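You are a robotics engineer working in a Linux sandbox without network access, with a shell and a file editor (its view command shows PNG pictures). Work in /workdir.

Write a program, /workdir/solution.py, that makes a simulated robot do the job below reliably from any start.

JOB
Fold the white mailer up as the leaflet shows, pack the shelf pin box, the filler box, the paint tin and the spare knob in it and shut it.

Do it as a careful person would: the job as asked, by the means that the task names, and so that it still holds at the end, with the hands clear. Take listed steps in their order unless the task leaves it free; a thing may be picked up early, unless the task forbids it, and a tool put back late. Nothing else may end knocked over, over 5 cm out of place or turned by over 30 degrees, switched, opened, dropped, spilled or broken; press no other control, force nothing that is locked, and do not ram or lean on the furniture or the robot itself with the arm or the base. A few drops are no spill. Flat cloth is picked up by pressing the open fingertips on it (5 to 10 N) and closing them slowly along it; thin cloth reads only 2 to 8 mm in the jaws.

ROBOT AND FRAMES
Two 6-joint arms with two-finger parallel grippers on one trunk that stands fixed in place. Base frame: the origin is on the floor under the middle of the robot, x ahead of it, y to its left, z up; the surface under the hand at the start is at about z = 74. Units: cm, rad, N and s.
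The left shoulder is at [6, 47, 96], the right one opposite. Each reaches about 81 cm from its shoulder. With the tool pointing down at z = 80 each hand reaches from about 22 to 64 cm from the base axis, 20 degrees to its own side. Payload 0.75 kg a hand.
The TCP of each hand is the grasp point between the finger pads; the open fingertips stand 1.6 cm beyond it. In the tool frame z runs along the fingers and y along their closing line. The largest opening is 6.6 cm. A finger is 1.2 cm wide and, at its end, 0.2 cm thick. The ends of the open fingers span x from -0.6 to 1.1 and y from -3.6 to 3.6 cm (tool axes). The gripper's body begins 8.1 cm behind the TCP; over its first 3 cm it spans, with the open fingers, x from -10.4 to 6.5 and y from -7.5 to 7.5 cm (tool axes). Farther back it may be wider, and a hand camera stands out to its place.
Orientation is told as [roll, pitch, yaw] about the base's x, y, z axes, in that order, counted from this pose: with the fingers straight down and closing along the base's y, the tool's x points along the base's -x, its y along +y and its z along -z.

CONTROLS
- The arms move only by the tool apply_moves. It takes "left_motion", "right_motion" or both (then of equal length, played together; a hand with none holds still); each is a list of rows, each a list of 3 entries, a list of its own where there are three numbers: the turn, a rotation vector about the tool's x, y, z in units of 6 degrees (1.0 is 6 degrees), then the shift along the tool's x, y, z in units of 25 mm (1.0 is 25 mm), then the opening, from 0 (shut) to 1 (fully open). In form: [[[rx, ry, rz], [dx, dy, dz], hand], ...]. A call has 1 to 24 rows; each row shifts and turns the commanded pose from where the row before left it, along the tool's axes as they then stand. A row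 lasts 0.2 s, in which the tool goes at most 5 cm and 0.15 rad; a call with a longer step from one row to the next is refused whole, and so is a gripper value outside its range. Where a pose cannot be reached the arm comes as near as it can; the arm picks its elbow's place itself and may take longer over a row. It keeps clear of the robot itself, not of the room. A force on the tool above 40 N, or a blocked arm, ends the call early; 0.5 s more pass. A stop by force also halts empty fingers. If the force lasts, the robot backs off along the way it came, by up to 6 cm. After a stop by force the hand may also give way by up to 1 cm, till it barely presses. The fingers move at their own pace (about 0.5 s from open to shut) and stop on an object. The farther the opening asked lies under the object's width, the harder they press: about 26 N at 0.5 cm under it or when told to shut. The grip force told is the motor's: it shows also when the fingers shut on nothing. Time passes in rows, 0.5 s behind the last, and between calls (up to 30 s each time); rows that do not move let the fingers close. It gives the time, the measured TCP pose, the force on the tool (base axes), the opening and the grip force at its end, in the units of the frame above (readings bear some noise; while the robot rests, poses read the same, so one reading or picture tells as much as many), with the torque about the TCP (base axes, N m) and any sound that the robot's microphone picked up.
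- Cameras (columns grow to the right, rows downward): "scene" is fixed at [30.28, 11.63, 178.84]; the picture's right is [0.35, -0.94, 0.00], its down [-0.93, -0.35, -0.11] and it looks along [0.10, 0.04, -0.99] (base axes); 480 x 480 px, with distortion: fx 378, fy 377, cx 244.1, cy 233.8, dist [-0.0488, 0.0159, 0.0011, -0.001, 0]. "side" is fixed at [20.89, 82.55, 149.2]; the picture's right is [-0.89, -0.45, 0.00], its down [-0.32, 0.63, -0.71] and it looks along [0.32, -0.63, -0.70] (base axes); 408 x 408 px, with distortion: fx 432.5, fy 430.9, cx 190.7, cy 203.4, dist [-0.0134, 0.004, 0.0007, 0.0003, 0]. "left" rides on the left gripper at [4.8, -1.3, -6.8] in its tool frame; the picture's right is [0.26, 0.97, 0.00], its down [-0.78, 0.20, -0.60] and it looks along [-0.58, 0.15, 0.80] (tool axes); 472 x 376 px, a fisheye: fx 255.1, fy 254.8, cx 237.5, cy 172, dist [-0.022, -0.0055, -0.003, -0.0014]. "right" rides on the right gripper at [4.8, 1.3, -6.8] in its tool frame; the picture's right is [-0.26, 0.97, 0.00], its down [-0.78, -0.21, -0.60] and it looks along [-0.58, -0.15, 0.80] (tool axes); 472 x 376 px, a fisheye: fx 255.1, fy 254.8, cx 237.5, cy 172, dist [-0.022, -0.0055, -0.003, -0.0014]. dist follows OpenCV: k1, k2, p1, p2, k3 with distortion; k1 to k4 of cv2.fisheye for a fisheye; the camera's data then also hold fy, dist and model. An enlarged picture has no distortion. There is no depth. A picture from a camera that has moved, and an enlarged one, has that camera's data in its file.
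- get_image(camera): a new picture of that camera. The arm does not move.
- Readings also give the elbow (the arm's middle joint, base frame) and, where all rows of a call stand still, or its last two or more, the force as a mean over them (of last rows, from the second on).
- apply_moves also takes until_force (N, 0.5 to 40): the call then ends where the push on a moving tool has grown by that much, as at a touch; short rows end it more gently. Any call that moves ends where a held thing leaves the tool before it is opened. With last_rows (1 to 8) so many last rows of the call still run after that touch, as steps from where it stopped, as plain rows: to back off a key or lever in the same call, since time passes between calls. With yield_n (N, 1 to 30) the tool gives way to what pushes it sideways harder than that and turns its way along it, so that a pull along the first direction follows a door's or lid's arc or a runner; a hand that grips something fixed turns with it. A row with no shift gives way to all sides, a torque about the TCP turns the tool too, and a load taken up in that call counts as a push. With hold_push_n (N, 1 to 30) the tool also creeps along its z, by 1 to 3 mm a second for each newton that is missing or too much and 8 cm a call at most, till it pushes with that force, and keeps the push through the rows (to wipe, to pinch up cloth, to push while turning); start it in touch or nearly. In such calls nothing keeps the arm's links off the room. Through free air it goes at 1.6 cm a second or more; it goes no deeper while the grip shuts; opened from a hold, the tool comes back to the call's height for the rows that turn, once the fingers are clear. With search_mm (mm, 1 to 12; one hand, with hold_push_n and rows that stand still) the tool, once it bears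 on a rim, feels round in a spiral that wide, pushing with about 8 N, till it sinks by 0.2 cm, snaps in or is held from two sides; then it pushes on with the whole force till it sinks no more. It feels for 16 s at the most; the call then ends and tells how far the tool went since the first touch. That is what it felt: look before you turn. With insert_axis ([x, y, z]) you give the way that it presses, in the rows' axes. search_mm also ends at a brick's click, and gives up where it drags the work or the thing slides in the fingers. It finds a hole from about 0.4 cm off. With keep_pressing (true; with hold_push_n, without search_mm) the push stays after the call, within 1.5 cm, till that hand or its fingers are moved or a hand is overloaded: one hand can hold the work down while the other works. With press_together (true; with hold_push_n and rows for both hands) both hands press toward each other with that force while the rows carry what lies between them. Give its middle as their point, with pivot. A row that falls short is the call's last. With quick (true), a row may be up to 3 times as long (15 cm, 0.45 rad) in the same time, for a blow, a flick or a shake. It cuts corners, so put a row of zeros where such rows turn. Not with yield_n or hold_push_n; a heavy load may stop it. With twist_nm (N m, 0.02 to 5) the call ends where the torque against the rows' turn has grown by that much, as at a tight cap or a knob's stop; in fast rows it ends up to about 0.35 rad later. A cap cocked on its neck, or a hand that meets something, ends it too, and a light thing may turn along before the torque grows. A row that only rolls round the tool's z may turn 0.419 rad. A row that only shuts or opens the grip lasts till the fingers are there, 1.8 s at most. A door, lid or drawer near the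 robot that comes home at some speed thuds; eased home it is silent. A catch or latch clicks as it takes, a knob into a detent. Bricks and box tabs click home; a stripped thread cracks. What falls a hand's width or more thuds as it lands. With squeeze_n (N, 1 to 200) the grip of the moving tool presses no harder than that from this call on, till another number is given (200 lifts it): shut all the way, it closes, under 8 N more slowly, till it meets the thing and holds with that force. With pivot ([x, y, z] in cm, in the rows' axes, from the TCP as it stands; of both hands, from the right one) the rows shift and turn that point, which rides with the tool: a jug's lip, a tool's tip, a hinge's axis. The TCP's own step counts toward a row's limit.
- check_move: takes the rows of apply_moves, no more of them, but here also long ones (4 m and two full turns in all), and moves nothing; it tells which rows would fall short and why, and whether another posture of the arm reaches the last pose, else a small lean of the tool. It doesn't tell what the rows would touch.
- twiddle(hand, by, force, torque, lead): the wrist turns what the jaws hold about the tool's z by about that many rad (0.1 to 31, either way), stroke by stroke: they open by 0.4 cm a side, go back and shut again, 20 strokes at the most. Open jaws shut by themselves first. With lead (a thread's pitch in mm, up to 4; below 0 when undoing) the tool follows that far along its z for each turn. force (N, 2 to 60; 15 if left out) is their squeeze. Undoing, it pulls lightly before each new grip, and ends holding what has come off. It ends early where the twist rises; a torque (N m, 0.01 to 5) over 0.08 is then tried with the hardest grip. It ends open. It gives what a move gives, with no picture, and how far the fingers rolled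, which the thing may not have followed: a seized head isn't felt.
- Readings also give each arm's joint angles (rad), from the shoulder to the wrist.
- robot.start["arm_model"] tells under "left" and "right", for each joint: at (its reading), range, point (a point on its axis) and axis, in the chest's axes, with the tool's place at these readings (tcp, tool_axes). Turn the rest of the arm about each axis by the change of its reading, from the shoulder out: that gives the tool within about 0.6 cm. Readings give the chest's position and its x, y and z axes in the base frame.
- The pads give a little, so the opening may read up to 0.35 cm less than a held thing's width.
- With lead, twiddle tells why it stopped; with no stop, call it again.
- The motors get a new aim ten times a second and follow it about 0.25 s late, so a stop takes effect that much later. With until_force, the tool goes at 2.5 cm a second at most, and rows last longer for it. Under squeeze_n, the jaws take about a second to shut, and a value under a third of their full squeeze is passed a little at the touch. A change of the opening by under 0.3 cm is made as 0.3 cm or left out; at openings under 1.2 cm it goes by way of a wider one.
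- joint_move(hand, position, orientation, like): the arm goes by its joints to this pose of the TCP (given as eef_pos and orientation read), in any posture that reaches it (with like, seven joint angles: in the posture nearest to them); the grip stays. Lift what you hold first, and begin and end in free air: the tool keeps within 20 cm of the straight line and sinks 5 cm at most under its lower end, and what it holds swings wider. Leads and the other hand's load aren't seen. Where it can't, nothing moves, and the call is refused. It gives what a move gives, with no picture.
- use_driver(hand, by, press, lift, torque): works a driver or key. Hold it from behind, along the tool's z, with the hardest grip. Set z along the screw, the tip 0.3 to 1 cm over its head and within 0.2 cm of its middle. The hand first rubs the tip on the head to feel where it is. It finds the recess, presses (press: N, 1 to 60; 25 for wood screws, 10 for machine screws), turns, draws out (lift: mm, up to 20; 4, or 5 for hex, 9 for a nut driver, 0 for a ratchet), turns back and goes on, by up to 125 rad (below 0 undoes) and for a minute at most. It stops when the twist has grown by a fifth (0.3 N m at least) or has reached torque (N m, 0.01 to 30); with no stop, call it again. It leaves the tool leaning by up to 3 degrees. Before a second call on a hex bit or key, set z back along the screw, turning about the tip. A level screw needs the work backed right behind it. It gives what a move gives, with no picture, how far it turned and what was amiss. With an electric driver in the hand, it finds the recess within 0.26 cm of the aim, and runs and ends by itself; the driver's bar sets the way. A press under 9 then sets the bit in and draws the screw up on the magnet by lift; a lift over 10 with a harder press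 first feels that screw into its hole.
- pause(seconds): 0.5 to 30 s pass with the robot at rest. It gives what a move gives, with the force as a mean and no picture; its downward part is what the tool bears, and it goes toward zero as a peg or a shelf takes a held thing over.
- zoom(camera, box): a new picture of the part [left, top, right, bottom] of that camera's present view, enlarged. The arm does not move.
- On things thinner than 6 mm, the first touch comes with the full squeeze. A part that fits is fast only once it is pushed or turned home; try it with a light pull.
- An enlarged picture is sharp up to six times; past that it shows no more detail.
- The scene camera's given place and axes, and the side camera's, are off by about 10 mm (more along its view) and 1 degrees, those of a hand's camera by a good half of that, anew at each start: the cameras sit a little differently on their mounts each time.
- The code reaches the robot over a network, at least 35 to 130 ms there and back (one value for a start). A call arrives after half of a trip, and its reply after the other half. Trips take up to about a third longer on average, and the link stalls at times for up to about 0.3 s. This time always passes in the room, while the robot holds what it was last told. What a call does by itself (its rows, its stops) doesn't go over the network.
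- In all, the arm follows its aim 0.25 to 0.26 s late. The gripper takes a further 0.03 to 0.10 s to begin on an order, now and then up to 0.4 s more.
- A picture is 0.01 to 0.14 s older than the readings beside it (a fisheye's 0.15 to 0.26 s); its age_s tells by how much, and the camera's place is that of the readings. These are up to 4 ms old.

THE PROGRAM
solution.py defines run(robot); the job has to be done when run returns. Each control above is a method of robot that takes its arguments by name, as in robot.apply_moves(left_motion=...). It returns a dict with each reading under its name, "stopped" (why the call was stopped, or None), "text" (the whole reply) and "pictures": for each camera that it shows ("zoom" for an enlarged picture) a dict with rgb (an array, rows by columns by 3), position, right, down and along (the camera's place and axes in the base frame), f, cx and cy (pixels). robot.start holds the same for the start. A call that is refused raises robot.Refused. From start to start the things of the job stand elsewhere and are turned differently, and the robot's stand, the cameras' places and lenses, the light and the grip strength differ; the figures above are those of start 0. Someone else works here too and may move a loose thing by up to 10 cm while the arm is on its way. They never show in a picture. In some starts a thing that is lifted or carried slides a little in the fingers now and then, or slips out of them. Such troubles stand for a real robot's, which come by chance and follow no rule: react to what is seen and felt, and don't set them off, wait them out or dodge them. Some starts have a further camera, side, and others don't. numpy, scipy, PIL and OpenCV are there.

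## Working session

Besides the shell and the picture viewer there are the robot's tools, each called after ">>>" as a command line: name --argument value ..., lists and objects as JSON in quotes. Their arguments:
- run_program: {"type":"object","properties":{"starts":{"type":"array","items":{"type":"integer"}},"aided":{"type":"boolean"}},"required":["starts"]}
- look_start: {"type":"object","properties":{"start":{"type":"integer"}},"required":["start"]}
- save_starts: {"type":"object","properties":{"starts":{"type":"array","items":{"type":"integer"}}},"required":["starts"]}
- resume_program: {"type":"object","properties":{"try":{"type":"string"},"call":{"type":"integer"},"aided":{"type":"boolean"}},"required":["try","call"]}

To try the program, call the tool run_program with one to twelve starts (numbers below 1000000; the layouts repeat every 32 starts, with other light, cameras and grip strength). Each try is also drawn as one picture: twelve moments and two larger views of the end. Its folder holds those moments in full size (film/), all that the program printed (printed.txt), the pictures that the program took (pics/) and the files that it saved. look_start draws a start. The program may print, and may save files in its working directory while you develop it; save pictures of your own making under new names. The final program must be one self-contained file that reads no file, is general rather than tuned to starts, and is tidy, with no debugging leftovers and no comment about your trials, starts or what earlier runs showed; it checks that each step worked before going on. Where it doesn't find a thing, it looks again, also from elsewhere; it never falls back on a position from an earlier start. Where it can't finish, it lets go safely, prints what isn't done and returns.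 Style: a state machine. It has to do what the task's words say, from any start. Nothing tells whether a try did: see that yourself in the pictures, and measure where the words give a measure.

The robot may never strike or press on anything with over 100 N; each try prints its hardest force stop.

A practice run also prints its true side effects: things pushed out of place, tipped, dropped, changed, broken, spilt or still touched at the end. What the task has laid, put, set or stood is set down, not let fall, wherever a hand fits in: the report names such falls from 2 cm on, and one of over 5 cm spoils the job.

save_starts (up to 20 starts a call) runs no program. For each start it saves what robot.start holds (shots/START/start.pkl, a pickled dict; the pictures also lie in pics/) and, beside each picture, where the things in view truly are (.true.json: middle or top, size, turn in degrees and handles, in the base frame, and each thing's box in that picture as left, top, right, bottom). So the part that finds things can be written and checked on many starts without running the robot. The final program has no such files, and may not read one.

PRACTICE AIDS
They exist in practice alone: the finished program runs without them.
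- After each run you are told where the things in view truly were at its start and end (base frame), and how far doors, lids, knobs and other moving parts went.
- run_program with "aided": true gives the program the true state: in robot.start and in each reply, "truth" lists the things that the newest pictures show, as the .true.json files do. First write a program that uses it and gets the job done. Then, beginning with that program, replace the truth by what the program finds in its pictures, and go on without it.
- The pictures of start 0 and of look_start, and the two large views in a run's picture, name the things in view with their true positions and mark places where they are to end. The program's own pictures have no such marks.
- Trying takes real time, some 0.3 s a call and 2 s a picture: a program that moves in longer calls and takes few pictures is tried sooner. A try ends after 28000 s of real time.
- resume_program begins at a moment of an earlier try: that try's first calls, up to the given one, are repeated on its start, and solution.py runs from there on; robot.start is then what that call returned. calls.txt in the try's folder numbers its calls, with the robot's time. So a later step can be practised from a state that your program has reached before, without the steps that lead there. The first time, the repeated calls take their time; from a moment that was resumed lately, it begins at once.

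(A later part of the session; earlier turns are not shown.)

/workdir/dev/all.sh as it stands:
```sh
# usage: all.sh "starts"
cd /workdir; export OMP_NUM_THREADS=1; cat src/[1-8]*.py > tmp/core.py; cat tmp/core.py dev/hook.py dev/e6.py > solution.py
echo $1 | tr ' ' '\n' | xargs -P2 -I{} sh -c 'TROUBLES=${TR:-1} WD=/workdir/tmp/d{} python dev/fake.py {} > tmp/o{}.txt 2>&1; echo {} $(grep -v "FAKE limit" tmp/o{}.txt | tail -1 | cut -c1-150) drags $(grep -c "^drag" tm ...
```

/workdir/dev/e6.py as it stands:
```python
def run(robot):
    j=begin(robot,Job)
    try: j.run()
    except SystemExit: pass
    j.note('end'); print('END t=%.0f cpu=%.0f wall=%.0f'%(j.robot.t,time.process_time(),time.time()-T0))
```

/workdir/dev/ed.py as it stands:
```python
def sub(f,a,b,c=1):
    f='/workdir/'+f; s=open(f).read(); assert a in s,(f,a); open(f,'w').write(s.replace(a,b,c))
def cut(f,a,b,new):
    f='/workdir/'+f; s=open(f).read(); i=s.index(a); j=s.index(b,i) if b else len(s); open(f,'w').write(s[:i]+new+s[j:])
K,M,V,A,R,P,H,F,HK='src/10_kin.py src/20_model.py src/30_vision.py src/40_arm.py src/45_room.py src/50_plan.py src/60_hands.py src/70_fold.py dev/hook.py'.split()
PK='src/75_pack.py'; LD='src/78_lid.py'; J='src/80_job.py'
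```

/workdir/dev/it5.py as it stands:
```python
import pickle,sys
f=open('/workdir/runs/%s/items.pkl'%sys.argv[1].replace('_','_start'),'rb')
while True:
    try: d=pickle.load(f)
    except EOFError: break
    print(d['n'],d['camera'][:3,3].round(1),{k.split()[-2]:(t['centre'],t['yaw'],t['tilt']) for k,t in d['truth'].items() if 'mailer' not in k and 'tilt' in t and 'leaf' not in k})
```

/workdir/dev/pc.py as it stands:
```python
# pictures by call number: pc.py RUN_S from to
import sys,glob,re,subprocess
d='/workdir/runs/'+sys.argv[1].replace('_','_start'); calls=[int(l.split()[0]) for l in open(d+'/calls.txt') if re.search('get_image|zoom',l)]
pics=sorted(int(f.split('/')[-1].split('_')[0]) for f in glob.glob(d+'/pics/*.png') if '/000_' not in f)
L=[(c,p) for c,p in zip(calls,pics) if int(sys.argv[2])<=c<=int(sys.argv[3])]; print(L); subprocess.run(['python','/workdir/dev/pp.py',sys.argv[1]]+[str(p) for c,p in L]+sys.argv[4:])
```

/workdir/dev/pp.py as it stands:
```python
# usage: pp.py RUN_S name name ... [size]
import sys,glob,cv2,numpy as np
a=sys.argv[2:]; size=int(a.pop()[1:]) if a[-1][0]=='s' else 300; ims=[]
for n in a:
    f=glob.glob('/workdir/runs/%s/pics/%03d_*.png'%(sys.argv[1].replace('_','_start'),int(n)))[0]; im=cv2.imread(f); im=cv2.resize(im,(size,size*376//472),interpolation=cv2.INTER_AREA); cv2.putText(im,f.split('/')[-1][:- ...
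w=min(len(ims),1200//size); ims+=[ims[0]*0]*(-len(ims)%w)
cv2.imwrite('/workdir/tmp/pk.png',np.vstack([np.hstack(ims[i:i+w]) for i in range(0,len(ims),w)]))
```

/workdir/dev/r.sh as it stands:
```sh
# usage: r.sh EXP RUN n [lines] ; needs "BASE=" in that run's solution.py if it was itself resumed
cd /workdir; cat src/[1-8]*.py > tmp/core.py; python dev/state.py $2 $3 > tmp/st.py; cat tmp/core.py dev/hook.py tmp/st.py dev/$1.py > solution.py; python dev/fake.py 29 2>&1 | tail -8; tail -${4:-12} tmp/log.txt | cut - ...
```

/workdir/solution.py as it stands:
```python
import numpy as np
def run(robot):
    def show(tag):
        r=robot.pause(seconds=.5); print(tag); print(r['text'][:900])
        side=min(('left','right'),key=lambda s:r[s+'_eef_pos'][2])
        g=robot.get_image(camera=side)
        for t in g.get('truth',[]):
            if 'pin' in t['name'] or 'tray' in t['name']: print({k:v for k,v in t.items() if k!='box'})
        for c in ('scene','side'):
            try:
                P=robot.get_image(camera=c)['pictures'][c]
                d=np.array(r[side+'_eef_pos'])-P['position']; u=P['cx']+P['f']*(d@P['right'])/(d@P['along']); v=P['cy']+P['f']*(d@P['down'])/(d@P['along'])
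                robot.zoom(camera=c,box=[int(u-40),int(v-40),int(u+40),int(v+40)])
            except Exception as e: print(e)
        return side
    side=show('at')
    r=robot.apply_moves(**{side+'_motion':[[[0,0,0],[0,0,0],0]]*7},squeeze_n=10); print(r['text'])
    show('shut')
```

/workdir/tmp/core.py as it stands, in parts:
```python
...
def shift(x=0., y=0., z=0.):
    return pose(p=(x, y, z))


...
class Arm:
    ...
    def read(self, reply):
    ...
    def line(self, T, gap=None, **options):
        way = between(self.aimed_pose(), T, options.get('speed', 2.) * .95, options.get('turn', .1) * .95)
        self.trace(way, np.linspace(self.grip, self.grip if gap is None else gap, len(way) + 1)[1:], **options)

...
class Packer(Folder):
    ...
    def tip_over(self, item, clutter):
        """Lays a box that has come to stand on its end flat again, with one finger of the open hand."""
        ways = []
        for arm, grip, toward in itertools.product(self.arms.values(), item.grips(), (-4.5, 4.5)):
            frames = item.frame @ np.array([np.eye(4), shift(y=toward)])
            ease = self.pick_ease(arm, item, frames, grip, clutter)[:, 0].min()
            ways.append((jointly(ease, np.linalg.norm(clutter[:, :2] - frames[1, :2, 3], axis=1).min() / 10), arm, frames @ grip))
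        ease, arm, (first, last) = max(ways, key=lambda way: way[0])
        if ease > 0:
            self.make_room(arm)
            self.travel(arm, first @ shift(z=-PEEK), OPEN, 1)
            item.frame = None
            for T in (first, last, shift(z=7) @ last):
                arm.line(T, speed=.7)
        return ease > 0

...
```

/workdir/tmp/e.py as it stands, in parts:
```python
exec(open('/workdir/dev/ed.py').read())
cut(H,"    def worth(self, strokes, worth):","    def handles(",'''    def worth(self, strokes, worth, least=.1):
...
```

```bash
cd /workdir && python dev/it5.py 098_124 | cut -c1-70; python dev/pc.py 098_124 12 40 s300
```

```text
15 [ 44.6  -8.6 104.7] {'pin': ([41.6, 4.1, 77.0], 90.0, 90), 'filler'
22 [ 39.2   1.6 105.7] {'pin': ([43.6, 2.1, 77.0], 68.0, 90), 'filler'
29 [ 33.6  -3.6 105.5] {'pin': ([45.6, 0.4, 77.0], 39.0, 90), 'filler'
36 [ 44.3  -3.6 106.5] {'pin': ([42.6, 2.7, 75.4], 143.0, 180), 'fille
53 [33.2  9.7 86.3] {'pin': ([42.6, 2.7, 75.4], 143.0, 180), 'filler':
[(13, 564), (16, 571), (21, 579), (26, 586), (30, 592), (33, 600), (36, 604)]
```

View /workdir/tmp/pk.png

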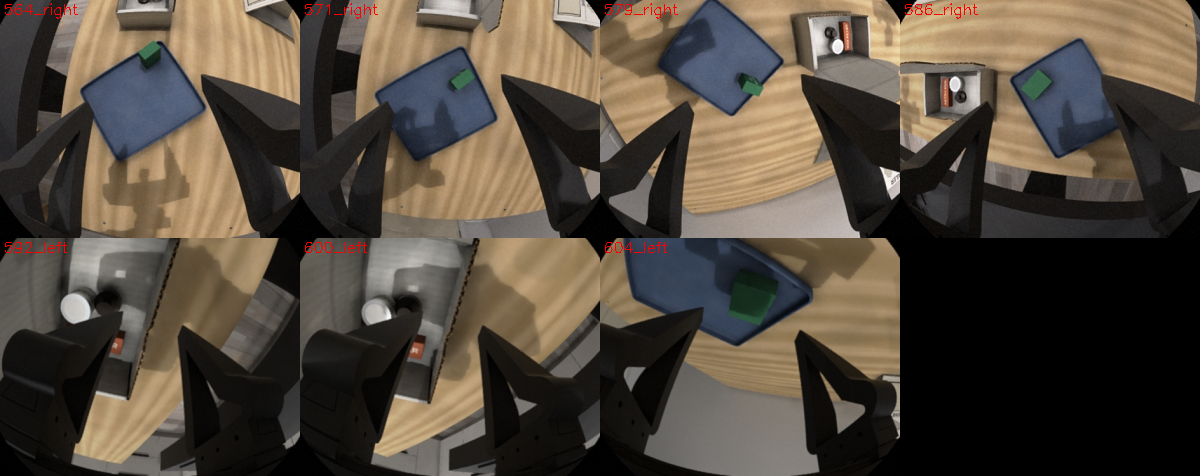

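```bash
cd /workdir && python - <<'EOF'
exec(open('/workdir/dev/ed.py').read())
sub(PK,"(-4.5, 4.5)):","(-6, 6)):")
sub(PK,"shift(y=toward)])","shift(0, toward, 1.6)])")
sub(PK,"arm.line(T, speed=.7)\n        return ease > 0","arm.line(T, speed=1.2)\n        return ease > 0")
EOF
export OMP_NUM_THREADS=1; sh dev/r.sh e10 095_start124 497 1
```

```text
FAKE ok 37 calls 41.200000000000045
END t=41 cpu=2 wall=1resume 095_start124 call 497
```

>>> resume_program --try "095_start124" --call 495 --aided true

```text
start 124: the program ran to its end; ended at 946 s after 54 calls; force stops 0; side effects: none; picture: runs/099_start124/film.png
truly, at the start (base frame, cm): white mailer middle [38.7, 35.4, 74.1], turned -70.0 degrees; shelf pin box middle [42.0, 3.0, 75.4], turned -50.0 degrees; white mailer inside top [39.1, 35.5, 74.3], turned -70.0 degrees; filler box middle [45.9, -3.7, 75.3], turned 33.0 degrees; paint tin middle [34.2, -2.6, 75.5], turned -54.0 degrees; spare knob middle [38.3, -8.9, 75.5], turned -54.0 degrees; white mailer front wall middle [30.9, 32.6, 74.1], turned to 0.0 degrees (shut 90.0, open 0.0); white mailer left front ear middle [27.4, 42.9, 74.1], turned to -0.0 degrees (shut 90.0, open 0.0); white mailer right front ear middle [34.7, 22.4, 74.1], turned to -0.0 degrees (shut 90.0, open 0.0); white mailer left outer wall middle [34.8, 46.5, 74.1], turned to -0.0 degrees (shut 90.0, open 0.0); white mailer right outer wall middle [42.7, 24.3, 74.1], turned to -0.0 degrees (shut 90.0, open 0.0); white mailer back wall middle [46.5, 38.2, 74.1], turned to -0.0 degrees (shut 90.0, open 0.0); white mailer left wall top middle [33.7, 49.5, 74.1], turned to 0.0 degrees (shut 90.0, open 0.0); white mailer left back ear middle [42.7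, 48.4, 74.1], turned to 0.0 degrees (shut 90.0, open 0.0); white mailer right wall top middle [43.7, 21.3, 74.1], turned to 0.0 degrees (shut 90.0, open 0.0); white mailer left inner wall middle [32.6, 52.5, 74.1], turned to 0.0 degrees (shut 90.0, open 0.0)
truly, at the end (base frame, cm): white mailer middle [43.4, 32.4, 74.1], turned -69.0 degrees; shelf pin box middle [44.3, 29.1, 75.3], turned 15.0 degrees; white mailer inside top [43.8, 32.5, 74.3], turned -69.0 degrees; filler box middle [42.0, 36.5, 75.2], turned -160.0 degrees; paint tin middle [45.4, 33.7, 75.4], turned 57.0 degrees; spare knob middle [42.4, 32.3, 75.4], turned 0.0 degrees; white mailer lid middle [48.5, 34.3, 85.2], turned to -0.9 degrees (shut 90.0, open 0.0); white mailer right wall top middle [46.5, 24.4, 79.9], turned to 93.7 degrees (shut 90.0, open 0.0); white mailer right lid wing middle [52.0, 25.2, 85.3], turned to 1.2 degrees (shut 90.0, open 0.0); white mailer tuck flap middle [48.6, 34.4, 93.0], turned to 0.0 degrees (shut 90.0, open 0.0); white mailer right inner wall middle [46.4, 24.8, 77.1], turned to 85.6 degrees (shut 90.0, open 0.0); white mailer front wall middle [38.4, 30.4, 77.0], turned to 89.5 degrees (shut 90.0, open 0.0); white mailer right front ear middle [43.6, 23.3, 76.9], turned to 89.5 degrees (shut 90.0, open 0.0); white mailer right outer wall middle [46.6, 24.1, 77.1], turned to 89.5 degrees (shut 90.0, open 0.0); white mailer back wall middle [48.5, 34.3, 77.1], turned to 90.2 degrees (shut 90.0, open 0.0); white mailer left wall top middle [40.4, 40.3, 80.0], turned to 80.9 degrees (shut 90.0, open 0.0)
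truly, parts that move: white mailer front wall turns from 90 (shut) to 0 (open) degrees: 0 at the start, 0 to 89.5 on the way, 89.5 at the end; white mailer left front ear turns from 90 (shut) to 0 (open) degrees: -0 at the start, -0 to 89.5 on the way, 89.5 at the end; white mailer right front ear turns from 90 (shut) to 0 (open) degrees: -0 at the start, -0 to 89.5 on the way, 89.5 at the end; white mailer left outer wall turns from 90 (shut) to 0 (open) degrees: -0 at the start, -0 to 89.6 on the way, 89.6 at the end; white mailer right outer wall turns from 90 (shut) to 0 (open) degrees: -0 at the start, -0 to 89.5 on the way, 89.5 at the end; white mailer back wall turns from 90 (shut) to 0 (open) degrees: -0 at the start, -0 to 90.2 on the way, 90.2 at the end; white mailer left wall top turns from 90 (shut) to 0 (open) degrees: 0 at the start, 0 to 80.9 on the way, 80.9 at the end; white mailer left back ear turns from 90 (shut) to 0 (open) degrees: 0 at the start, 0 to 89.5 on the way, 89.5 at the end
```

```bash
cd /workdir && grep items runs/099_start124/log.txt | head; grep -h "shut 5[0-9]" runs/095*/log.txt | awk '{print $2,$NF,$(NF-1),$(NF-2),$(NF-3)}' | tr '\n' ';'; python dev/it4.py 095 | tail -12 | cut -c1-200; for s in 116 121 122; do grep -B4 -A4 "Trouble while folding the tuck" runs/095_start$s/log.txt | cut -c1-150 | head -24; done
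```

```text
  items15r  | pin e0.29 [ 0.3 -0.3 -0. ] LYING
  items22r  | pin e0.16 [ 0.6  0.1 -0. ]
  items38l  | pin e0.22 [ 0.6 -0.1  0.2]
55/130@759 wR=93 wL=95 T=128 L=57;55/130@715 wR=88 wL=94 T=131 L=56;55/130@664 wR=90 wL=96 T=133 L=54;55/130@747 wR=93 wL=100 T=116 L=60;55/130@715 wR=92 wL=95 T=133 L=61;55/130@677 wR=90 wL=89 T=128 L=60;55/130@732 wR=94 wL=88 T=129 L=50;55/130@638 wR=89 wL=97 T=130 L=58;55/130@709 wR=95 wL=91 T=137 L=56;55/130@700 wR=96 wL=94 T=127 L=58;55/130@706 wR=90 wL=95 T=128 L=57;   min [-0.71 -1.78 -1.74 -2.05  1.66 -3.55  0.  ]
   max [-0.38 -0.9   0.16 -0.76  3.23 -2.25  0.  ]
filler box [-4.2  0.1] 12
   mean [-4.39  0.08 -4.52 -0.03  5.74 -3.63  0.  ]
   std [0.08 0.3  0.24 0.32 0.24 0.32 0.  ]
   min [-4.5  -0.4  -5.02 -0.42  5.38 -4.02  0.  ]
   max [-4.26  0.73 -4.18  0.56  6.22 -3.05  0.  ]
shelf pin box [ 3.8 -0.2] 11
   mean [ 3.55 -0.08  3.76 -0.19  5.64 -2.84  0.  ]
   std [0.18 0.3  0.21 0.32 0.21 0.33 0.  ]
   min [ 3.31 -0.56  3.36 -0.77  5.25 -3.43  0.  ]
   max [ 3.96  0.45  4.11  0.24  5.96 -2.39  0.  ]
STATE fold_tuck t=1193 n=691 cpu=76 wall=1419
drag by front to [ 46.  14. 140.]
 stroke front {} w1 m0.41
  look699l FAIL 0.43/25 est [37.5 11.9] 71  TRUE [37.0, 11.6, 74.2] 66 wL=95? wR=93
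Trouble while folding the tuck flap: the mailer is not where it was expected
   at look < reach < reach_ < pinch < drag < drag_ < bring Unseen
  trouble@700 gap 4.05 Fz 1 TRUE [37.0, 11.6, 74.2] 66 wL=95? wR=93
STATE fold_tuck t=1212 n=700 cpu=78 wall=1441
  look706l  0.53/113 est [37.  11.4] 67  TRUE [37.0, 11.6, 74.2] 66 wL=95 wR=93
--
  look709l  0.70/41 est [37.1 11.5] 66  TRUE [37.0, 11.6, 74.2] 66 wL=95? wR=93
  look716l  0.69/41 est [45.9 13.8] 140  TRUE [46.0, 14.0, 74.1] 140 wL=95? wR=93
 stroke tuck {'L': -2, 'T': 62} w1 m0.35
  look720l FAIL 0.49/72 est [45.9 13.8] 140  TRUE [46.0, 14.0, 74.1] 140 wL=95 wR=93
Trouble while folding the tuck flap: the mailer is not where it was expected
   at look < reach < reach_ < pinch < bend < fold_tuck < step Unseen
  trouble@721 gap 4.86 Fz 4 TRUE [46.0, 14.0, 74.1] 140 wL=95 wR=93
STATE fold_tuck t=1247 n=721 cpu=82 wall=1480
  look725l  0.54/114 est [45.5 13.5] 140  TRUE [46.0, 14.0, 74.1] 140 wL=95 wR=93
drag by front to [ 46.  14. 140.]
 stroke front {} w1 m0.35
  look671l  0.54/35 est [41.4 12.4] 78  TRUE [41.4, 12.2, 74.1] 78 wL=94? wR=88
  look678l FAIL 0.49/24 est [45.8 14.2] 141  TRUE [46.1, 13.8, 74.1] 140 wL=94? wR=88
Trouble while folding the tuck flap: the mailer is not where it was expected
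   at look < drag < drag_ < bring < choose < fold_tuck < step Unseen
  trouble@679 gap 3.98 Fz -5 TRUE [46.1, 13.8, 74.1] 140 wL=94? wR=88
STATE fold_tuck t=1220 n=679 cpu=80 wall=1494
  look685l  0.65/139 est [46. 14.] 140  TRUE [46.1, 13.8, 74.1] 140 wL=94 wR=88
STATE fold_tuck t=1102 n=609 cpu=67 wall=1353
drag by front to [ 46.  14. 140.]
 stroke front {} w1 m0.13
  look616l FAIL 0.50/22 est [38.   6.1] 60  TRUE [37.6, 6.2, 74.1] 59 wL=96 wR=90?
Trouble while folding the tuck flap: the mailer is not where it was expected
   at look < reach < reach_ < pinch < drag < drag_ < bring Unseen
  trouble@617 gap 3.97 Fz 2 TRUE [37.6, 6.2, 74.1] 59 wL=96 wR=90?
STATE fold_tuck t=1120 n=617 cpu=69 wall=1373
  look623l  0.62/118 est [37.6  6. ] 59  TRUE [37.6, 6.2, 74.1] 59 wL=96 wR=90
```

```bash
cd /workdir && cp -r src keep/src_100 && cat dev/final.py && export OMP_NUM_THREADS=1 && sh dev/all.sh "0" | tail -3; python dev/final.py && wc -l solution.py && python -c "import ast;ast.parse(open('solution.py').read())" && grep -n "note\|pickle\|open(" solution.py | head; awk 'length>150' solution.py | wc -l
```

```text
import glob,re,subprocess
s=''.join(open(f).read() for f in sorted(glob.glob('/workdir/src/[1-8]*.py')))
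s=''.join(l for l in s.splitlines(True) if not re.match(r"\s*(self\.note\(|print\('    miss)",l))
a="self.size, self.frame, self.last, self.error = size, frame, frame[:3, 3], error"; assert a in s
s=s.replace(a,"self.size, self.frame, self.last = size, frame, frame[:3, 3]")
compile(s,'solution.py','exec'); open('/workdir/solution.py','w').write(s); open('/workdir/tmp/final.py','w').write(s)
print(len(s.splitlines()),'lines; longest',max(map(len,s.splitlines())),'; note' ,s.count('.note('))
0 FAKE ok 459 calls 595.5999999999984 drags 8 END t=596 cpu=23 wall=23
2622 lines; longest 148 ; note 0
2622 solution.py
2232:        """After trouble on the way: sets a thing that is still held down where it came from, or notes where it fell."""
0
```

>>> run_program --starts '[132,133,134,135,136,137,138,139,140,141,142,143]'

```text
start 132: the program ran to its end; ended at 1746 s after 927 calls; force stops 0; side effects: none; picture: runs/100_start132/film.png
truly, at the start (base frame, cm): white mailer middle [48.7, 24.7, 74.1], turned -35.0 degrees; shelf pin box middle [50.4, -13.4, 75.4], turned -85.0 degrees; white mailer inside top [48.9, 25.1, 74.3], turned -35.0 degrees; filler box middle [49.7, -21.1, 75.3], turned -2.0 degrees; paint tin middle [40.8, -13.5, 75.5], turned -89.0 degrees; spare knob middle [40.5, -21.0, 75.5], turned -89.0 degrees; shallow blue tray middle [45.6, -17.1, 74.7], turned -89.0 degrees; white mailer left front ear middle [35.1, 24.3, 74.1], turned to -0.0 degrees (shut 90.0, open 0.0); white mailer front wall middle [43.9, 18.0, 74.1], turned to 0.0 degrees (shut 90.0, open 0.0); white mailer left outer wall middle [39.1, 31.5, 74.1], turned to -0.0 degrees (shut 90.0, open 0.0); white mailer left wall top middle [36.4, 33.4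, 74.1], turned to 0.0 degrees (shut 90.0, open 0.0); white mailer right front ear middle [52.9, 11.8, 74.1], turned to -0.0 degrees (shut 90.0, open 0.0); white mailer left inner wall middle [33.8, 35.2, 74.1], turned to 0.0 degrees (shut 90.0, open 0.0); white mailer right outer wall middle [58.3, 18.0, 74.1], turned to -0.0 degrees (shut 90.0, open 0.0); white mailer left back ear middle [44.5, 37.7, 74.1], turned to 0.0 degrees (shut 90.0, open 0.0); white mailer back wall middle [53.5, 31.5, 74.1], turned to -0.0 degrees (shut 90.0, open 0.0)
truly, at the end (base frame, cm): white mailer middle [51.7, 28.6, 74.1], turned -100.0 degrees; shelf pin box middle [36.7, -2.0, 75.0], turned 180.0 degrees; white mailer inside top [52.1, 28.5, 74.3], turned -100.0 degrees; filler box middle [52.4, 33.0, 75.2], turned -10.0 degrees; paint tin middle [54.6, 29.0, 75.4], turned -167.0 degrees; spare knob middle [50.4, 29.5, 75.4], turned 139.0 degrees; white mailer tuck flap middle [57.3, 27.6, 93.0], turned to 0.0 degrees (shut 90.0, open 0.0); white mailer left lid wing middle [58.9, 37.3, 85.3], turned to 0.1 degrees (shut 90.0, open 0.0); white mailer left wall top middle [53.2, 37.0, 80.0], turned to 81.2 degrees (shut 90.0, open 0.0); white mailer left front ear middle [50.2, 37.5, 76.9], turned to 89.5 degrees (shut 90.0, open 0.0); white mailer left outer wall middle [53.3, 37.3, 77.1], turned to 89.6 degrees (shut 90.0, open 0.0); white mailer left inner wall middle [53.1, 36.6, 77.2], turned to 98.1 degrees (shut 90.0, open 0.0); white mailer lid middle [57.1, 27.6, 85.2], turned to -0.7 degrees (shut 90.0, open 0.0); white mailer front wall middle [46.3, 29.6, 77.0], turned to 89.4 degrees (shut 90.0, open 0.0); white mailer left back ear middle [56.2, 36.4, 76.9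], turned to 89.5 degrees (shut 90.0, open 0.0); white mailer right wall top middle [50.1, 20.2, 79.9], turned to 94.2 degrees (shut 90.0, open 0.0)
truly, parts that move: white mailer left front ear turns from 90 (shut) to 0 (open) degrees: -0 at the start, -9.8 to 153.8 on the way, 89.5 at the end; white mailer front wall turns from 90 (shut) to 0 (open) degrees: 0 at the start, 0 to 140.2 on the way, 89.4 at the end; white mailer left outer wall turns from 90 (shut) to 0 (open) degrees: -0 at the start, -0.6 to 90.5 on the way, 89.6 at the end; white mailer left wall top turns from 90 (shut) to 0 (open) degrees: 0 at the start, -0.6 to 99.4 on the way, 81.2 at the end; white mailer right front ear turns from 90 (shut) to 0 (open) degrees: -0 at the start, -10.4 to 161.8 on the way, 89.5 at the end; white mailer left inner wall turns from 90 (shut) to 0 (open) degrees: 0 at the start, -0.4 to 110.1 on the way, 98.1 at the end; white mailer right outer wall turns from 90 (shut) to 0 (open) degrees: -0 at the start, -0 to 90.5 on the way, 89.5 at the end; white mailer left back ear turns from 90 (shut) to 0 (open) degrees: 0 at the start, -5.5 to 157.8 on the way, 89.5 at the end
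Trouble while turning the ears in: no place is found for the mailer
Trouble while turning the ears in: no place is found for the mailer
Trouble while packing the things: no free way for the left hand
Trouble while packing the things: no free way for the left hand
Trouble while packing the things: no free way for the left hand
Trouble while packing the things: no free way for the left hand
Trouble while packing the things: no free way for the left hand
Trouble while packing the things: no free way for the left hand
Trouble while packing the things: no free way for the left hand
Trouble while packing the things: no free way for the left hand
Trouble while packing the things: no free way for the left hand
Trouble while packing the things: no free way for the left hand
Giving up after too many tries (packing the things). Not done: packing the things; folding the lid's wings; folding the tuck flap; shutting the lid; pressing the sides home.

start 133: the program ran to its end; ended at 1222 s after 655 calls; force stops 0; side effects: none; picture: runs/100_start133/film.png
truly, at the start (base frame, cm): white mailer middle [36.3, 36.9, 74.1], turned -117.0 degrees; shelf pin box middle [45.0, -5.2, 75.4], turned -148.0 degrees; white mailer inside top [36.6, 36.7, 74.3], turned -117.0 degrees; filler box middle [37.8, -8.1, 75.3], turned -65.0 degrees; paint tin middle [40.5, 3.3, 75.5], turned -152.0 degrees; spare knob middle [33.7, 0.1, 75.5], turned -152.0 degrees; shallow blue tray middle [39.5, -2.7, 74.7], turned -152.0 degrees; white mailer right outer wall middle [31.0, 26.4, 74.1], turned to -0.0 degrees (shut 90.0, open 0.0); white mailer right back ear middle [38.7, 23.5, 74.1], turned to 0.0 degrees (shut 90.0, open 0.0); white mailer right inner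 wall middle [28.1, 20.7, 74.1], turned to 0.0 degrees (shut 90.0, open 0.0); white mailer right wall top middle [29.5, 23.5, 74.1], turned to 0.0 degrees (shut 90.0, open 0.0); white mailer back wall middle [43.7, 33.1, 74.1], turned to -0.0 degrees (shut 90.0, open 0.0); white mailer right front ear middle [24.1, 30.8, 74.1], turned to -0.0 degrees (shut 90.0, open 0.0); white mailer right lid wing middle [46.6, 20.7, 74.1], turned to 0.0 degrees (shut 90.0, open 0.0); white mailer front wall middle [28.9, 40.6, 74.1], turned to 0.0 degrees (shut 90.0, open 0.0); white mailer lid middle [51.0, 29.5, 74.1], turned to -0.0 degrees (shut 90.0, open 0.0)
truly, at the end (base frame, cm): white mailer middle [46.4, 24.7, 74.2], turned 140.0 degrees; shelf pin box middle [43.9, 27.2, 75.3], turned 51.0 degrees; white mailer inside top [46.2, 24.4, 74.3], turned 140.0 degrees; filler box middle [49.5, 21.4, 75.2], turned -132.0 degrees; paint tin middle [44.6, 22.1, 75.4], turned 111.0 degrees; spare knob middle [47.6, 24.6, 75.4], turned -8.0 degrees; white mailer right wall top middle [39.9, 30.1, 79.9], turned to 93.5 degrees (shut 90.0, open 0.0); white mailer right front ear middle [41.8, 32.5, 76.9], turned to 89.5 degrees (shut 90.0, open 0.0); white mailer right outer wall middle [39.6, 30.3, 77.1], turned to 89.5 degrees (shut 90.0, open 0.0); white mailer right lid wing middle [40.5, 29.5, 77.6], turned to 91.3 degrees (shut 90.0, open 0.0); white mailer right inner wall middle [40.1, 29.9, 77.1], turned to 85.8 degrees (shut 90.0, open 0.0); white mailer right back ear middle [38.0, 27.8, 76.9], turned to 89.5 degrees (shut 90.0, open 0.0); white mailer lid middle [46.4, 24.7, 79.7], turned to 91.2 degrees (shut 90.0, open 0.0); white mailer front wall middle [49.9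, 28.9, 77.0], turned to 89.2 degrees (shut 90.0, open 0.0); white mailer tuck flap middle [49.7, 28.7, 77.0], turned to 88.4 degrees (shut 90.0, open 0.0); white mailer back wall middle [43.0, 20.6, 77.1], turned to 91.3 degrees (shut 90.0, open 0.0)
truly, parts that move: white mailer right outer wall turns from 90 (shut) to 0 (open) degrees: -0 at the start, -0.1 to 90.5 on the way, 89.5 at the end; white mailer right back ear turns from 90 (shut) to 0 (open) degrees: 0 at the start, -4.3 to 158.1 on the way, 89.5 at the end; white mailer right inner wall turns from 90 (shut) to 0 (open) degrees: 0 at the start, -0.2 to 109.9 on the way, 85.8 at the end; white mailer right wall top turns from 90 (shut) to 0 (open) degrees: 0 at the start, -0.3 to 98.3 on the way, 93.5 at the end; white mailer back wall turns from 90 (shut) to 0 (open) degrees: -0 at the start, -0.3 to 138.2 on the way, 91.3 at the end; white mailer right front ear turns from 90 (shut) to 0 (open) degrees: -0 at the start, -10.3 to 157.6 on the way, 89.5 at the end; white mailer right lid wing turns from 90 (shut) to 0 (open) degrees: 0 at the start, -1.2 to 156.4 on the way, 91.3 at the end; white mailer front wall turns from 90 (shut) to 0 (open) degrees: 0 at the start, 0 to 140.1 on the way, 89.2 at the end
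Trouble while shutting the lid: the mailer is not where it was expected
The mailer is folded, packed and shut.

start 134: the program ran to its end; ended at 1328 s after 689 calls; force stops 0; side effects: none; picture: runs/100_start134/film.png
truly, at the start (base frame, cm): white mailer middle [43.3, 39.6, 74.1], turned -79.0 degrees; shelf pin box middle [44.0, 0.3, 75.4], turned -28.0 degrees; white mailer inside top [43.7, 39.7, 74.3], turned -79.0 degrees; filler box middle [50.1, -4.4, 75.3], turned 55.0 degrees; paint tin middle [38.9, -7.8, 75.5], turned -32.0 degrees; spare knob middle [45.1, -12.1, 75.5], turned -32.0 degrees; white mailer right front ear middle [37.3, 27.4, 74.1], turned to -0.0 degrees (shut 90.0, open 0.0); white mailer right outer wall middle [45.5, 28.1, 74.1], turned to -0.0 degrees (shut 90.0, open 0.0); white mailer front wall middle [35.2, 38.0, 74.1], turned to 0.0 degrees (shut 90.0, open 0.0); white mailer right wall top middle [46.1, 24.9, 74.1], turned to 0.0 degrees (shut 90.0, open 0.0); white mailer right back ear middle [53.4, 30.5, 74.1], turned to 0.0 degrees (shut 90.0, open 0.0); white mailer right inner wall middle [46.7, 21.8, 74.1], turned to 0.0 degrees (shut 90.0, open 0.0); white mailer back wall middle [51.5, 41.2, 74.1], turned to -0.0 degrees (shut 90.0, open 0.0); white mailer left front ear middle [33.2, 48.7, 74.1], turned to -0.0 degrees (shut 90.0, open 0.0); white mailer left outer wall middle [41.1, 51.1, 74.1], turned to -0.0 degrees (shut 90.0, open 0.0); white mailer left back ear middle [49.3, 51.8, 74.1], turned to 0.0 degrees (shut 90.0, open 0.0)
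truly, at the end (base frame, cm): white mailer middle [41.7, 22.0, 74.2], turned 150.0 degrees; shelf pin box middle [38.8, 24.4, 75.3], turned -119.0 degrees; white mailer inside top [41.5, 21.6, 74.3], turned 150.0 degrees; filler box middle [45.5, 19.8, 75.2], turned 61.0 degrees; paint tin middle [40.5, 19.4, 75.4], turned -95.0 degrees; spare knob middle [42.7, 22.4, 75.4], turned 33.0 degrees; white mailer right wall top middle [34.3, 26.2, 79.9], turned to 93.1 degrees (shut 90.0, open 0.0); white mailer right front ear middle [35.8, 28.9, 76.9], turned to 89.6 degrees (shut 90.0, open 0.0); white mailer right lid wing middle [35.0, 25.7, 77.6], turned to 91.5 degrees (shut 90.0, open 0.0); white mailer right outer wall middle [34.0, 26.4, 77.1], turned to 89.5 degrees (shut 90.0, open 0.0); white mailer right inner wall middle [34.6, 26.0, 77.1], turned to 86.2 degrees (shut 90.0, open 0.0); white mailer front wall middle [44.4, 26.7, 77.0], turned to 89.1 degrees (shut 90.0, open 0.0); white mailer tuck flap middle [44.2, 26.4, 77.0], turned to 88.5 degrees (shut 90.0, open 0.0); white mailer lid middle [41.6, 21.9, 79.7], turned to 91.0 degrees (shut 90.0, open 0.0); white mailer right back ear middle [32.8, 23.6, 76.9], turned to 89.5 degrees (shut 90.0, open 0.0); white mailer left wall top middle [49.0, 17.7, 79.9], turned to 95.1 degrees (shut 90.0, open 0.0)
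truly, parts that move: white mailer right front ear turns from 90 (shut) to 0 (open) degrees: -0 at the start, -15 to 159.2 on the way, 89.6 at the end; white mailer right outer wall turns from 90 (shut) to 0 (open) degrees: -0 at the start, -0 to 90.5 on the way, 89.5 at the end; white mailer front wall turns from 90 (shut) to 0 (open) degrees: 0 at the start, 0 to 142 on the way, 89.1 at the end; white mailer right wall top turns from 90 (shut) to 0 (open) degrees: 0 at the start, -0.1 to 99.5 on the way, 93.1 at the end; white mailer right back ear turns from 90 (shut) to 0 (open) degrees: 0 at the start, -1.4 to 152 on the way, 89.5 at the end; white mailer right inner wall turns from 90 (shut) to 0 (open) degrees: 0 at the start, -0.1 to 101 on the way, 86.2 at the end; white mailer back wall turns from 90 (shut) to 0 (open) degrees: -0 at the start, -0.3 to 138.4 on the way, 91.3 at the end; white mailer left front ear turns from 90 (shut) to 0 (open) degrees: -0 at the start, -15 to 158.2 on the way, 89.5 at the end
Trouble while packing the things: the shelf pin box is not between the fingers
Trouble while folding the tuck flap: the mailer is not where it was expected
The mailer is folded, packed and shut.

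start 135: the program ran to its end; ended at 1324 s after 711 calls; force stops 0; side effects: none; picture: runs/100_start135/film.png
truly, at the start (base frame, cm): white mailer middle [41.6, 24.2, 74.1], turned 36.0 degrees; shelf pin box middle [44.5, -9.5, 75.4], turned -107.0 degrees; white mailer inside top [41.3, 24.6, 74.3], turned 36.0 degrees; filler box middle [40.9, -16.4, 75.3], turned -24.0 degrees; paint tin middle [35.5, -6.0, 75.5], turned -111.0 degrees; spare knob middle [32.4, -12.8, 75.5], turned -111.0 degrees; white mailer left outer wall middle [32.1, 17.3, 74.1], turned to -0.0 degrees (shut 90.0, open 0.0); white mailer left back ear middle [28.0, 24.4, 74.1], turned to 0.0 degrees (shut 90.0, open 0.0); white mailer left wall top middle [29.5, 15.4, 74.1], turned to 0.0 degrees (shut 90.0, open 0.0); shallow blue tray middle [38.6, -11.2, 74.7], turned -111.0 degrees; white mailer back wall middle [36.7, 30.9, 74.1], turned to -0.0 degrees (shut 90.0, open 0.0); white mailer left front ear middle [37.7, 11.2, 74.1], turned to -0.0 degrees (shut 90.0, open 0.0); white mailer front wall middle [46.5, 17.6, 74.1], turned to 0.0 degrees (shut 90.0, open 0.0); white mailer left inner wall middle [26.9, 13.5, 74.1], turned to 0.0 degrees (shut 90.0, open 0.0); white mailer left lid wing middle [23.9, 31.7, 74.1], turned to 0.0 degrees (shut 90.0, open 0.0); white mailer lid middle [31.8, 37.5, 74.1], turned to -0.0 degrees (shut 90.0, open 0.0)
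truly, at the end (base frame, cm): white mailer middle [47.2, 14.6, 74.1], turned -50.0 degrees; shelf pin box middle [49.8, 11.7, 75.3], turned 40.0 degrees; white mailer inside top [47.5, 14.9, 74.3], turned -50.0 degrees; filler box middle [44.5, 17.9, 75.2], turned 39.0 degrees; paint tin middle [49.0, 17.3, 75.4], turned 163.0 degrees; spare knob middle [46.1, 15.3, 75.4], turned -40.0 degrees; white mailer left wall top middle [41.6, 21.1, 79.9], turned to 93.1 degrees (shut 90.0, open 0.0); white mailer left back ear middle [43.9, 23.0, 76.9], turned to 89.5 degrees (shut 90.0, open 0.0); white mailer left outer wall middle [41.4, 21.4, 77.1], turned to 89.5 degrees (shut 90.0, open 0.0); white mailer left lid wing middle [42.3, 20.5, 77.6], turned to 93.1 degrees (shut 90.0, open 0.0); white mailer left inner wall middle [41.9, 20.8, 77.1], turned to 86.2 degrees (shut 90.0, open 0.0); white mailer left front ear middle [39.3, 19.1, 76.9], turned to 89.5 degrees (shut 90.0, open 0.0); white mailer lid middle [47.2, 14.7, 79.7], turned to 91.3 degrees (shut 90.0, open 0.0); white mailer back wall middle [51.2, 18.1, 77.1], turned to 91.2 degrees (shut 90.0, open 0.0); shallow blue tray middle [38.5, -11.1, 74.7], turned -112.0 degrees
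truly, parts that move: white mailer left outer wall turns from 90 (shut) to 0 (open) degrees: -0 at the start, -0.3 to 90.5 on the way, 89.5 at the end; white mailer left back ear turns from 90 (shut) to 0 (open) degrees: 0 at the start, -1.4 to 152.8 on the way, 89.5 at the end; white mailer left wall top turns from 90 (shut) to 0 (open) degrees: 0 at the start, -0.1 to 99.5 on the way, 93.1 at the end; white mailer back wall turns from 90 (shut) to 0 (open) degrees: -0 at the start, -0.4 to 138.2 on the way, 91.2 at the end; white mailer left front ear turns from 90 (shut) to 0 (open) degrees: -0 at the start, -9.8 to 157.2 on the way, 89.5 at the end; white mailer front wall turns from 90 (shut) to 0 (open) degrees: 0 at the start, -0.1 to 139.9 on the way, 89.2 at the end; white mailer left inner wall turns from 90 (shut) to 0 (open) degrees: 0 at the start, 0 to 102.7 on the way, 86.2 at the end; white mailer left lid wing turns from 90 (shut) to 0 (open) degrees: 0 at the start, 0 to 159.4 on the way, 93.1 at the end
The mailer is folded, packed and shut.

start 136: the program ran to its end; ended at 1279 s after 669 calls; force stops 0; side effects: none; picture: runs/100_start136/film.png
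truly, at the start (base frame, cm): white mailer middle [49.5, 31.0, 74.1], turned -164.0 degrees; shelf pin box middle [41.3, -11.2, 75.4], turned 92.0 degrees; white mailer inside top [49.6, 30.6, 74.3], turned -164.0 degrees; filler box middle [42.4, -3.5, 75.3], turned 175.0 degrees; paint tin middle [50.9, -11.5, 75.5], turned 88.0 degrees; spare knob middle [51.6, -4.0, 75.5], turned 88.0 degrees; shallow blue tray middle [46.2, -7.6, 74.7], turned 88.0 degrees; white mailer right wall top middle [35.1, 27.0, 74.1], turned to -0.0 degrees (shut 90.0, open 0.0); white mailer right outer wall middle [38.2, 27.8, 74.1], turned to -0.0 degrees (shut 90.0, open 0.0); white mailer right inner wall middle [32.0, 26.1, 74.1], turned to -0.0 degrees (shut 90.0, open 0.0); white mailer right front ear middle [36.8, 35.9, 74.1], turned to -0.0 degrees (shut 90.0, open 0.0); white mailer right back ear middle [41.2, 20.2, 74.1], turned to 0.0 degrees (shut 90.0, open 0.0); white mailer right lid wing middle [44.5, 12.5, 74.1], turned to 0.0 degrees (shut 90.0, open 0.0); white mailer front wall middle [47.3, 39.0, 74.1], turned to 0.0 degrees (shut 90.0, open 0.0); white mailer back wall middle [51.7, 23.0, 74.1], turned to -0.0 degrees (shut 90.0, open 0.0); white mailer tuck flap middle [56.0, 7.7, 74.1], turned to -0.0 degrees (shut 90.0, open 0.0)
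truly, at the end (base frame, cm): white mailer middle [45.7, 15.9, 74.1], turned 139.0 degrees; shelf pin box middle [43.2, 18.1, 75.3], turned -129.0 degrees; white mailer inside top [45.4, 15.6, 74.3], turned 139.0 degrees; filler box middle [49.4, 13.4, 75.2], turned 49.0 degrees; paint tin middle [44.6, 13.9, 75.4], turned -76.0 degrees; spare knob middle [47.5, 16.2, 75.4], turned 87.0 degrees; white mailer right wall top middle [39.3, 21.5, 79.9], turned to 92.9 degrees (shut 90.0, open 0.0); white mailer right front ear middle [41.3, 23.8, 77.0], turned to 89.5 degrees (shut 90.0, open 0.0); white mailer right outer wall middle [39.0, 21.7, 77.1], turned to 89.5 degrees (shut 90.0, open 0.0); white mailer right lid wing middle [40.0, 20.7, 77.6], turned to 96.6 degrees (shut 90.0, open 0.0); white mailer right inner wall middle [39.6, 21.2, 77.1], turned to 86.4 degrees (shut 90.0, open 0.0); white mailer right back ear middle [37.3, 19.2, 76.9], turned to 89.5 degrees (shut 90.0, open 0.0); white mailer front wall middle [49.3, 20.0, 77.0], turned to 89.1 degrees (shut 90.0, open 0.0); white mailer tuck flap middle [49.1, 19.8, 76.9], turned to 88.4 degrees (shut 90.0, open 0.0); white mailer lid middle [45.7, 15.9, 79.7], turned to 91.2 degrees (shut 90.0, open 0.0)
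truly, parts that move: white mailer right wall top turns from 90 (shut) to 0 (open) degrees: -0 at the start, -0.5 to 99.5 on the way, 92.9 at the end; white mailer right outer wall turns from 90 (shut) to 0 (open) degrees: -0 at the start, -0 to 90.5 on the way, 89.5 at the end; white mailer right inner wall turns from 90 (shut) to 0 (open) degrees: -0 at the start, -0.4 to 107.2 on the way, 86.4 at the end; white mailer right front ear turns from 90 (shut) to 0 (open) degrees: -0 at the start, -10 to 156.5 on the way, 89.5 at the end; white mailer right back ear turns from 90 (shut) to 0 (open) degrees: 0 at the start, -5.7 to 152.1 on the way, 89.5 at the end; white mailer right lid wing turns from 90 (shut) to 0 (open) degrees: 0 at the start, -0.2 to 165.1 on the way, 96.6 at the end; white mailer front wall turns from 90 (shut) to 0 (open) degrees: 0 at the start, 0 to 139.8 on the way, 89.1 at the end; white mailer back wall turns from 90 (shut) to 0 (open) degrees: -0 at the start, -0.3 to 138.3 on the way, 91.3 at the end
The mailer is folded, packed and shut.

start 137: the program ran to its end; ended at 1444 s after 755 calls; force stops 0; side effects: none; picture: runs/100_start137/film.png
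truly, at the start (base frame, cm): white mailer middle [46.1, 20.5, 74.1], turned -67.0 degrees; shelf pin box middle [47.5, -12.7, 75.4], turned -14.0 degrees; white mailer inside top [46.5, 20.6, 74.3], turned -67.0 degrees; filler box middle [54.6, -15.8, 75.3], turned 69.0 degrees; paint tin middle [44.5, -21.8, 75.5], turned -18.0 degrees; spare knob middle [51.6, -24.5, 75.5], turned -18.0 degrees; white mailer front wall middle [38.5, 17.2, 74.1], turned to 0.0 degrees (shut 90.0, open 0.0); white mailer right front ear middle [42.8, 7.3, 74.1], turned to -0.0 degrees (shut 90.0, open 0.0); white mailer left front ear middle [34.3, 27.3, 74.1], turned to -0.0 degrees (shut 90.0, open 0.0); white mailer right outer wall middle [50.7, 9.7, 74.1], turned to -0.0 degrees (shut 90.0, open 0.0); white mailer right wall top middle [52.0, 6.7, 74.1], turned to 0.0 degrees (shut 90.0, open 0.0); white mailer right inner wall middle [53.2, 3.8, 74.1], turned to 0.0 degrees (shut 90.0, open 0.0); white mailer left outer wall middle [41.5, 31.3, 74.1], turned to -0.0 degrees (shut 90.0, open 0.0); white mailer back wall middle [53.7, 23.7, 74.1], turned to -0.0 degrees (shut 90.0, open 0.0); white mailer right back ear middle [57.9, 13.7, 74.1], turned to 0.0 degrees (shut 90.0, open 0.0); white mailer left wall top middle [40.2, 34.3, 74.1], turned to 0.0 degrees (shut 90.0, open 0.0)
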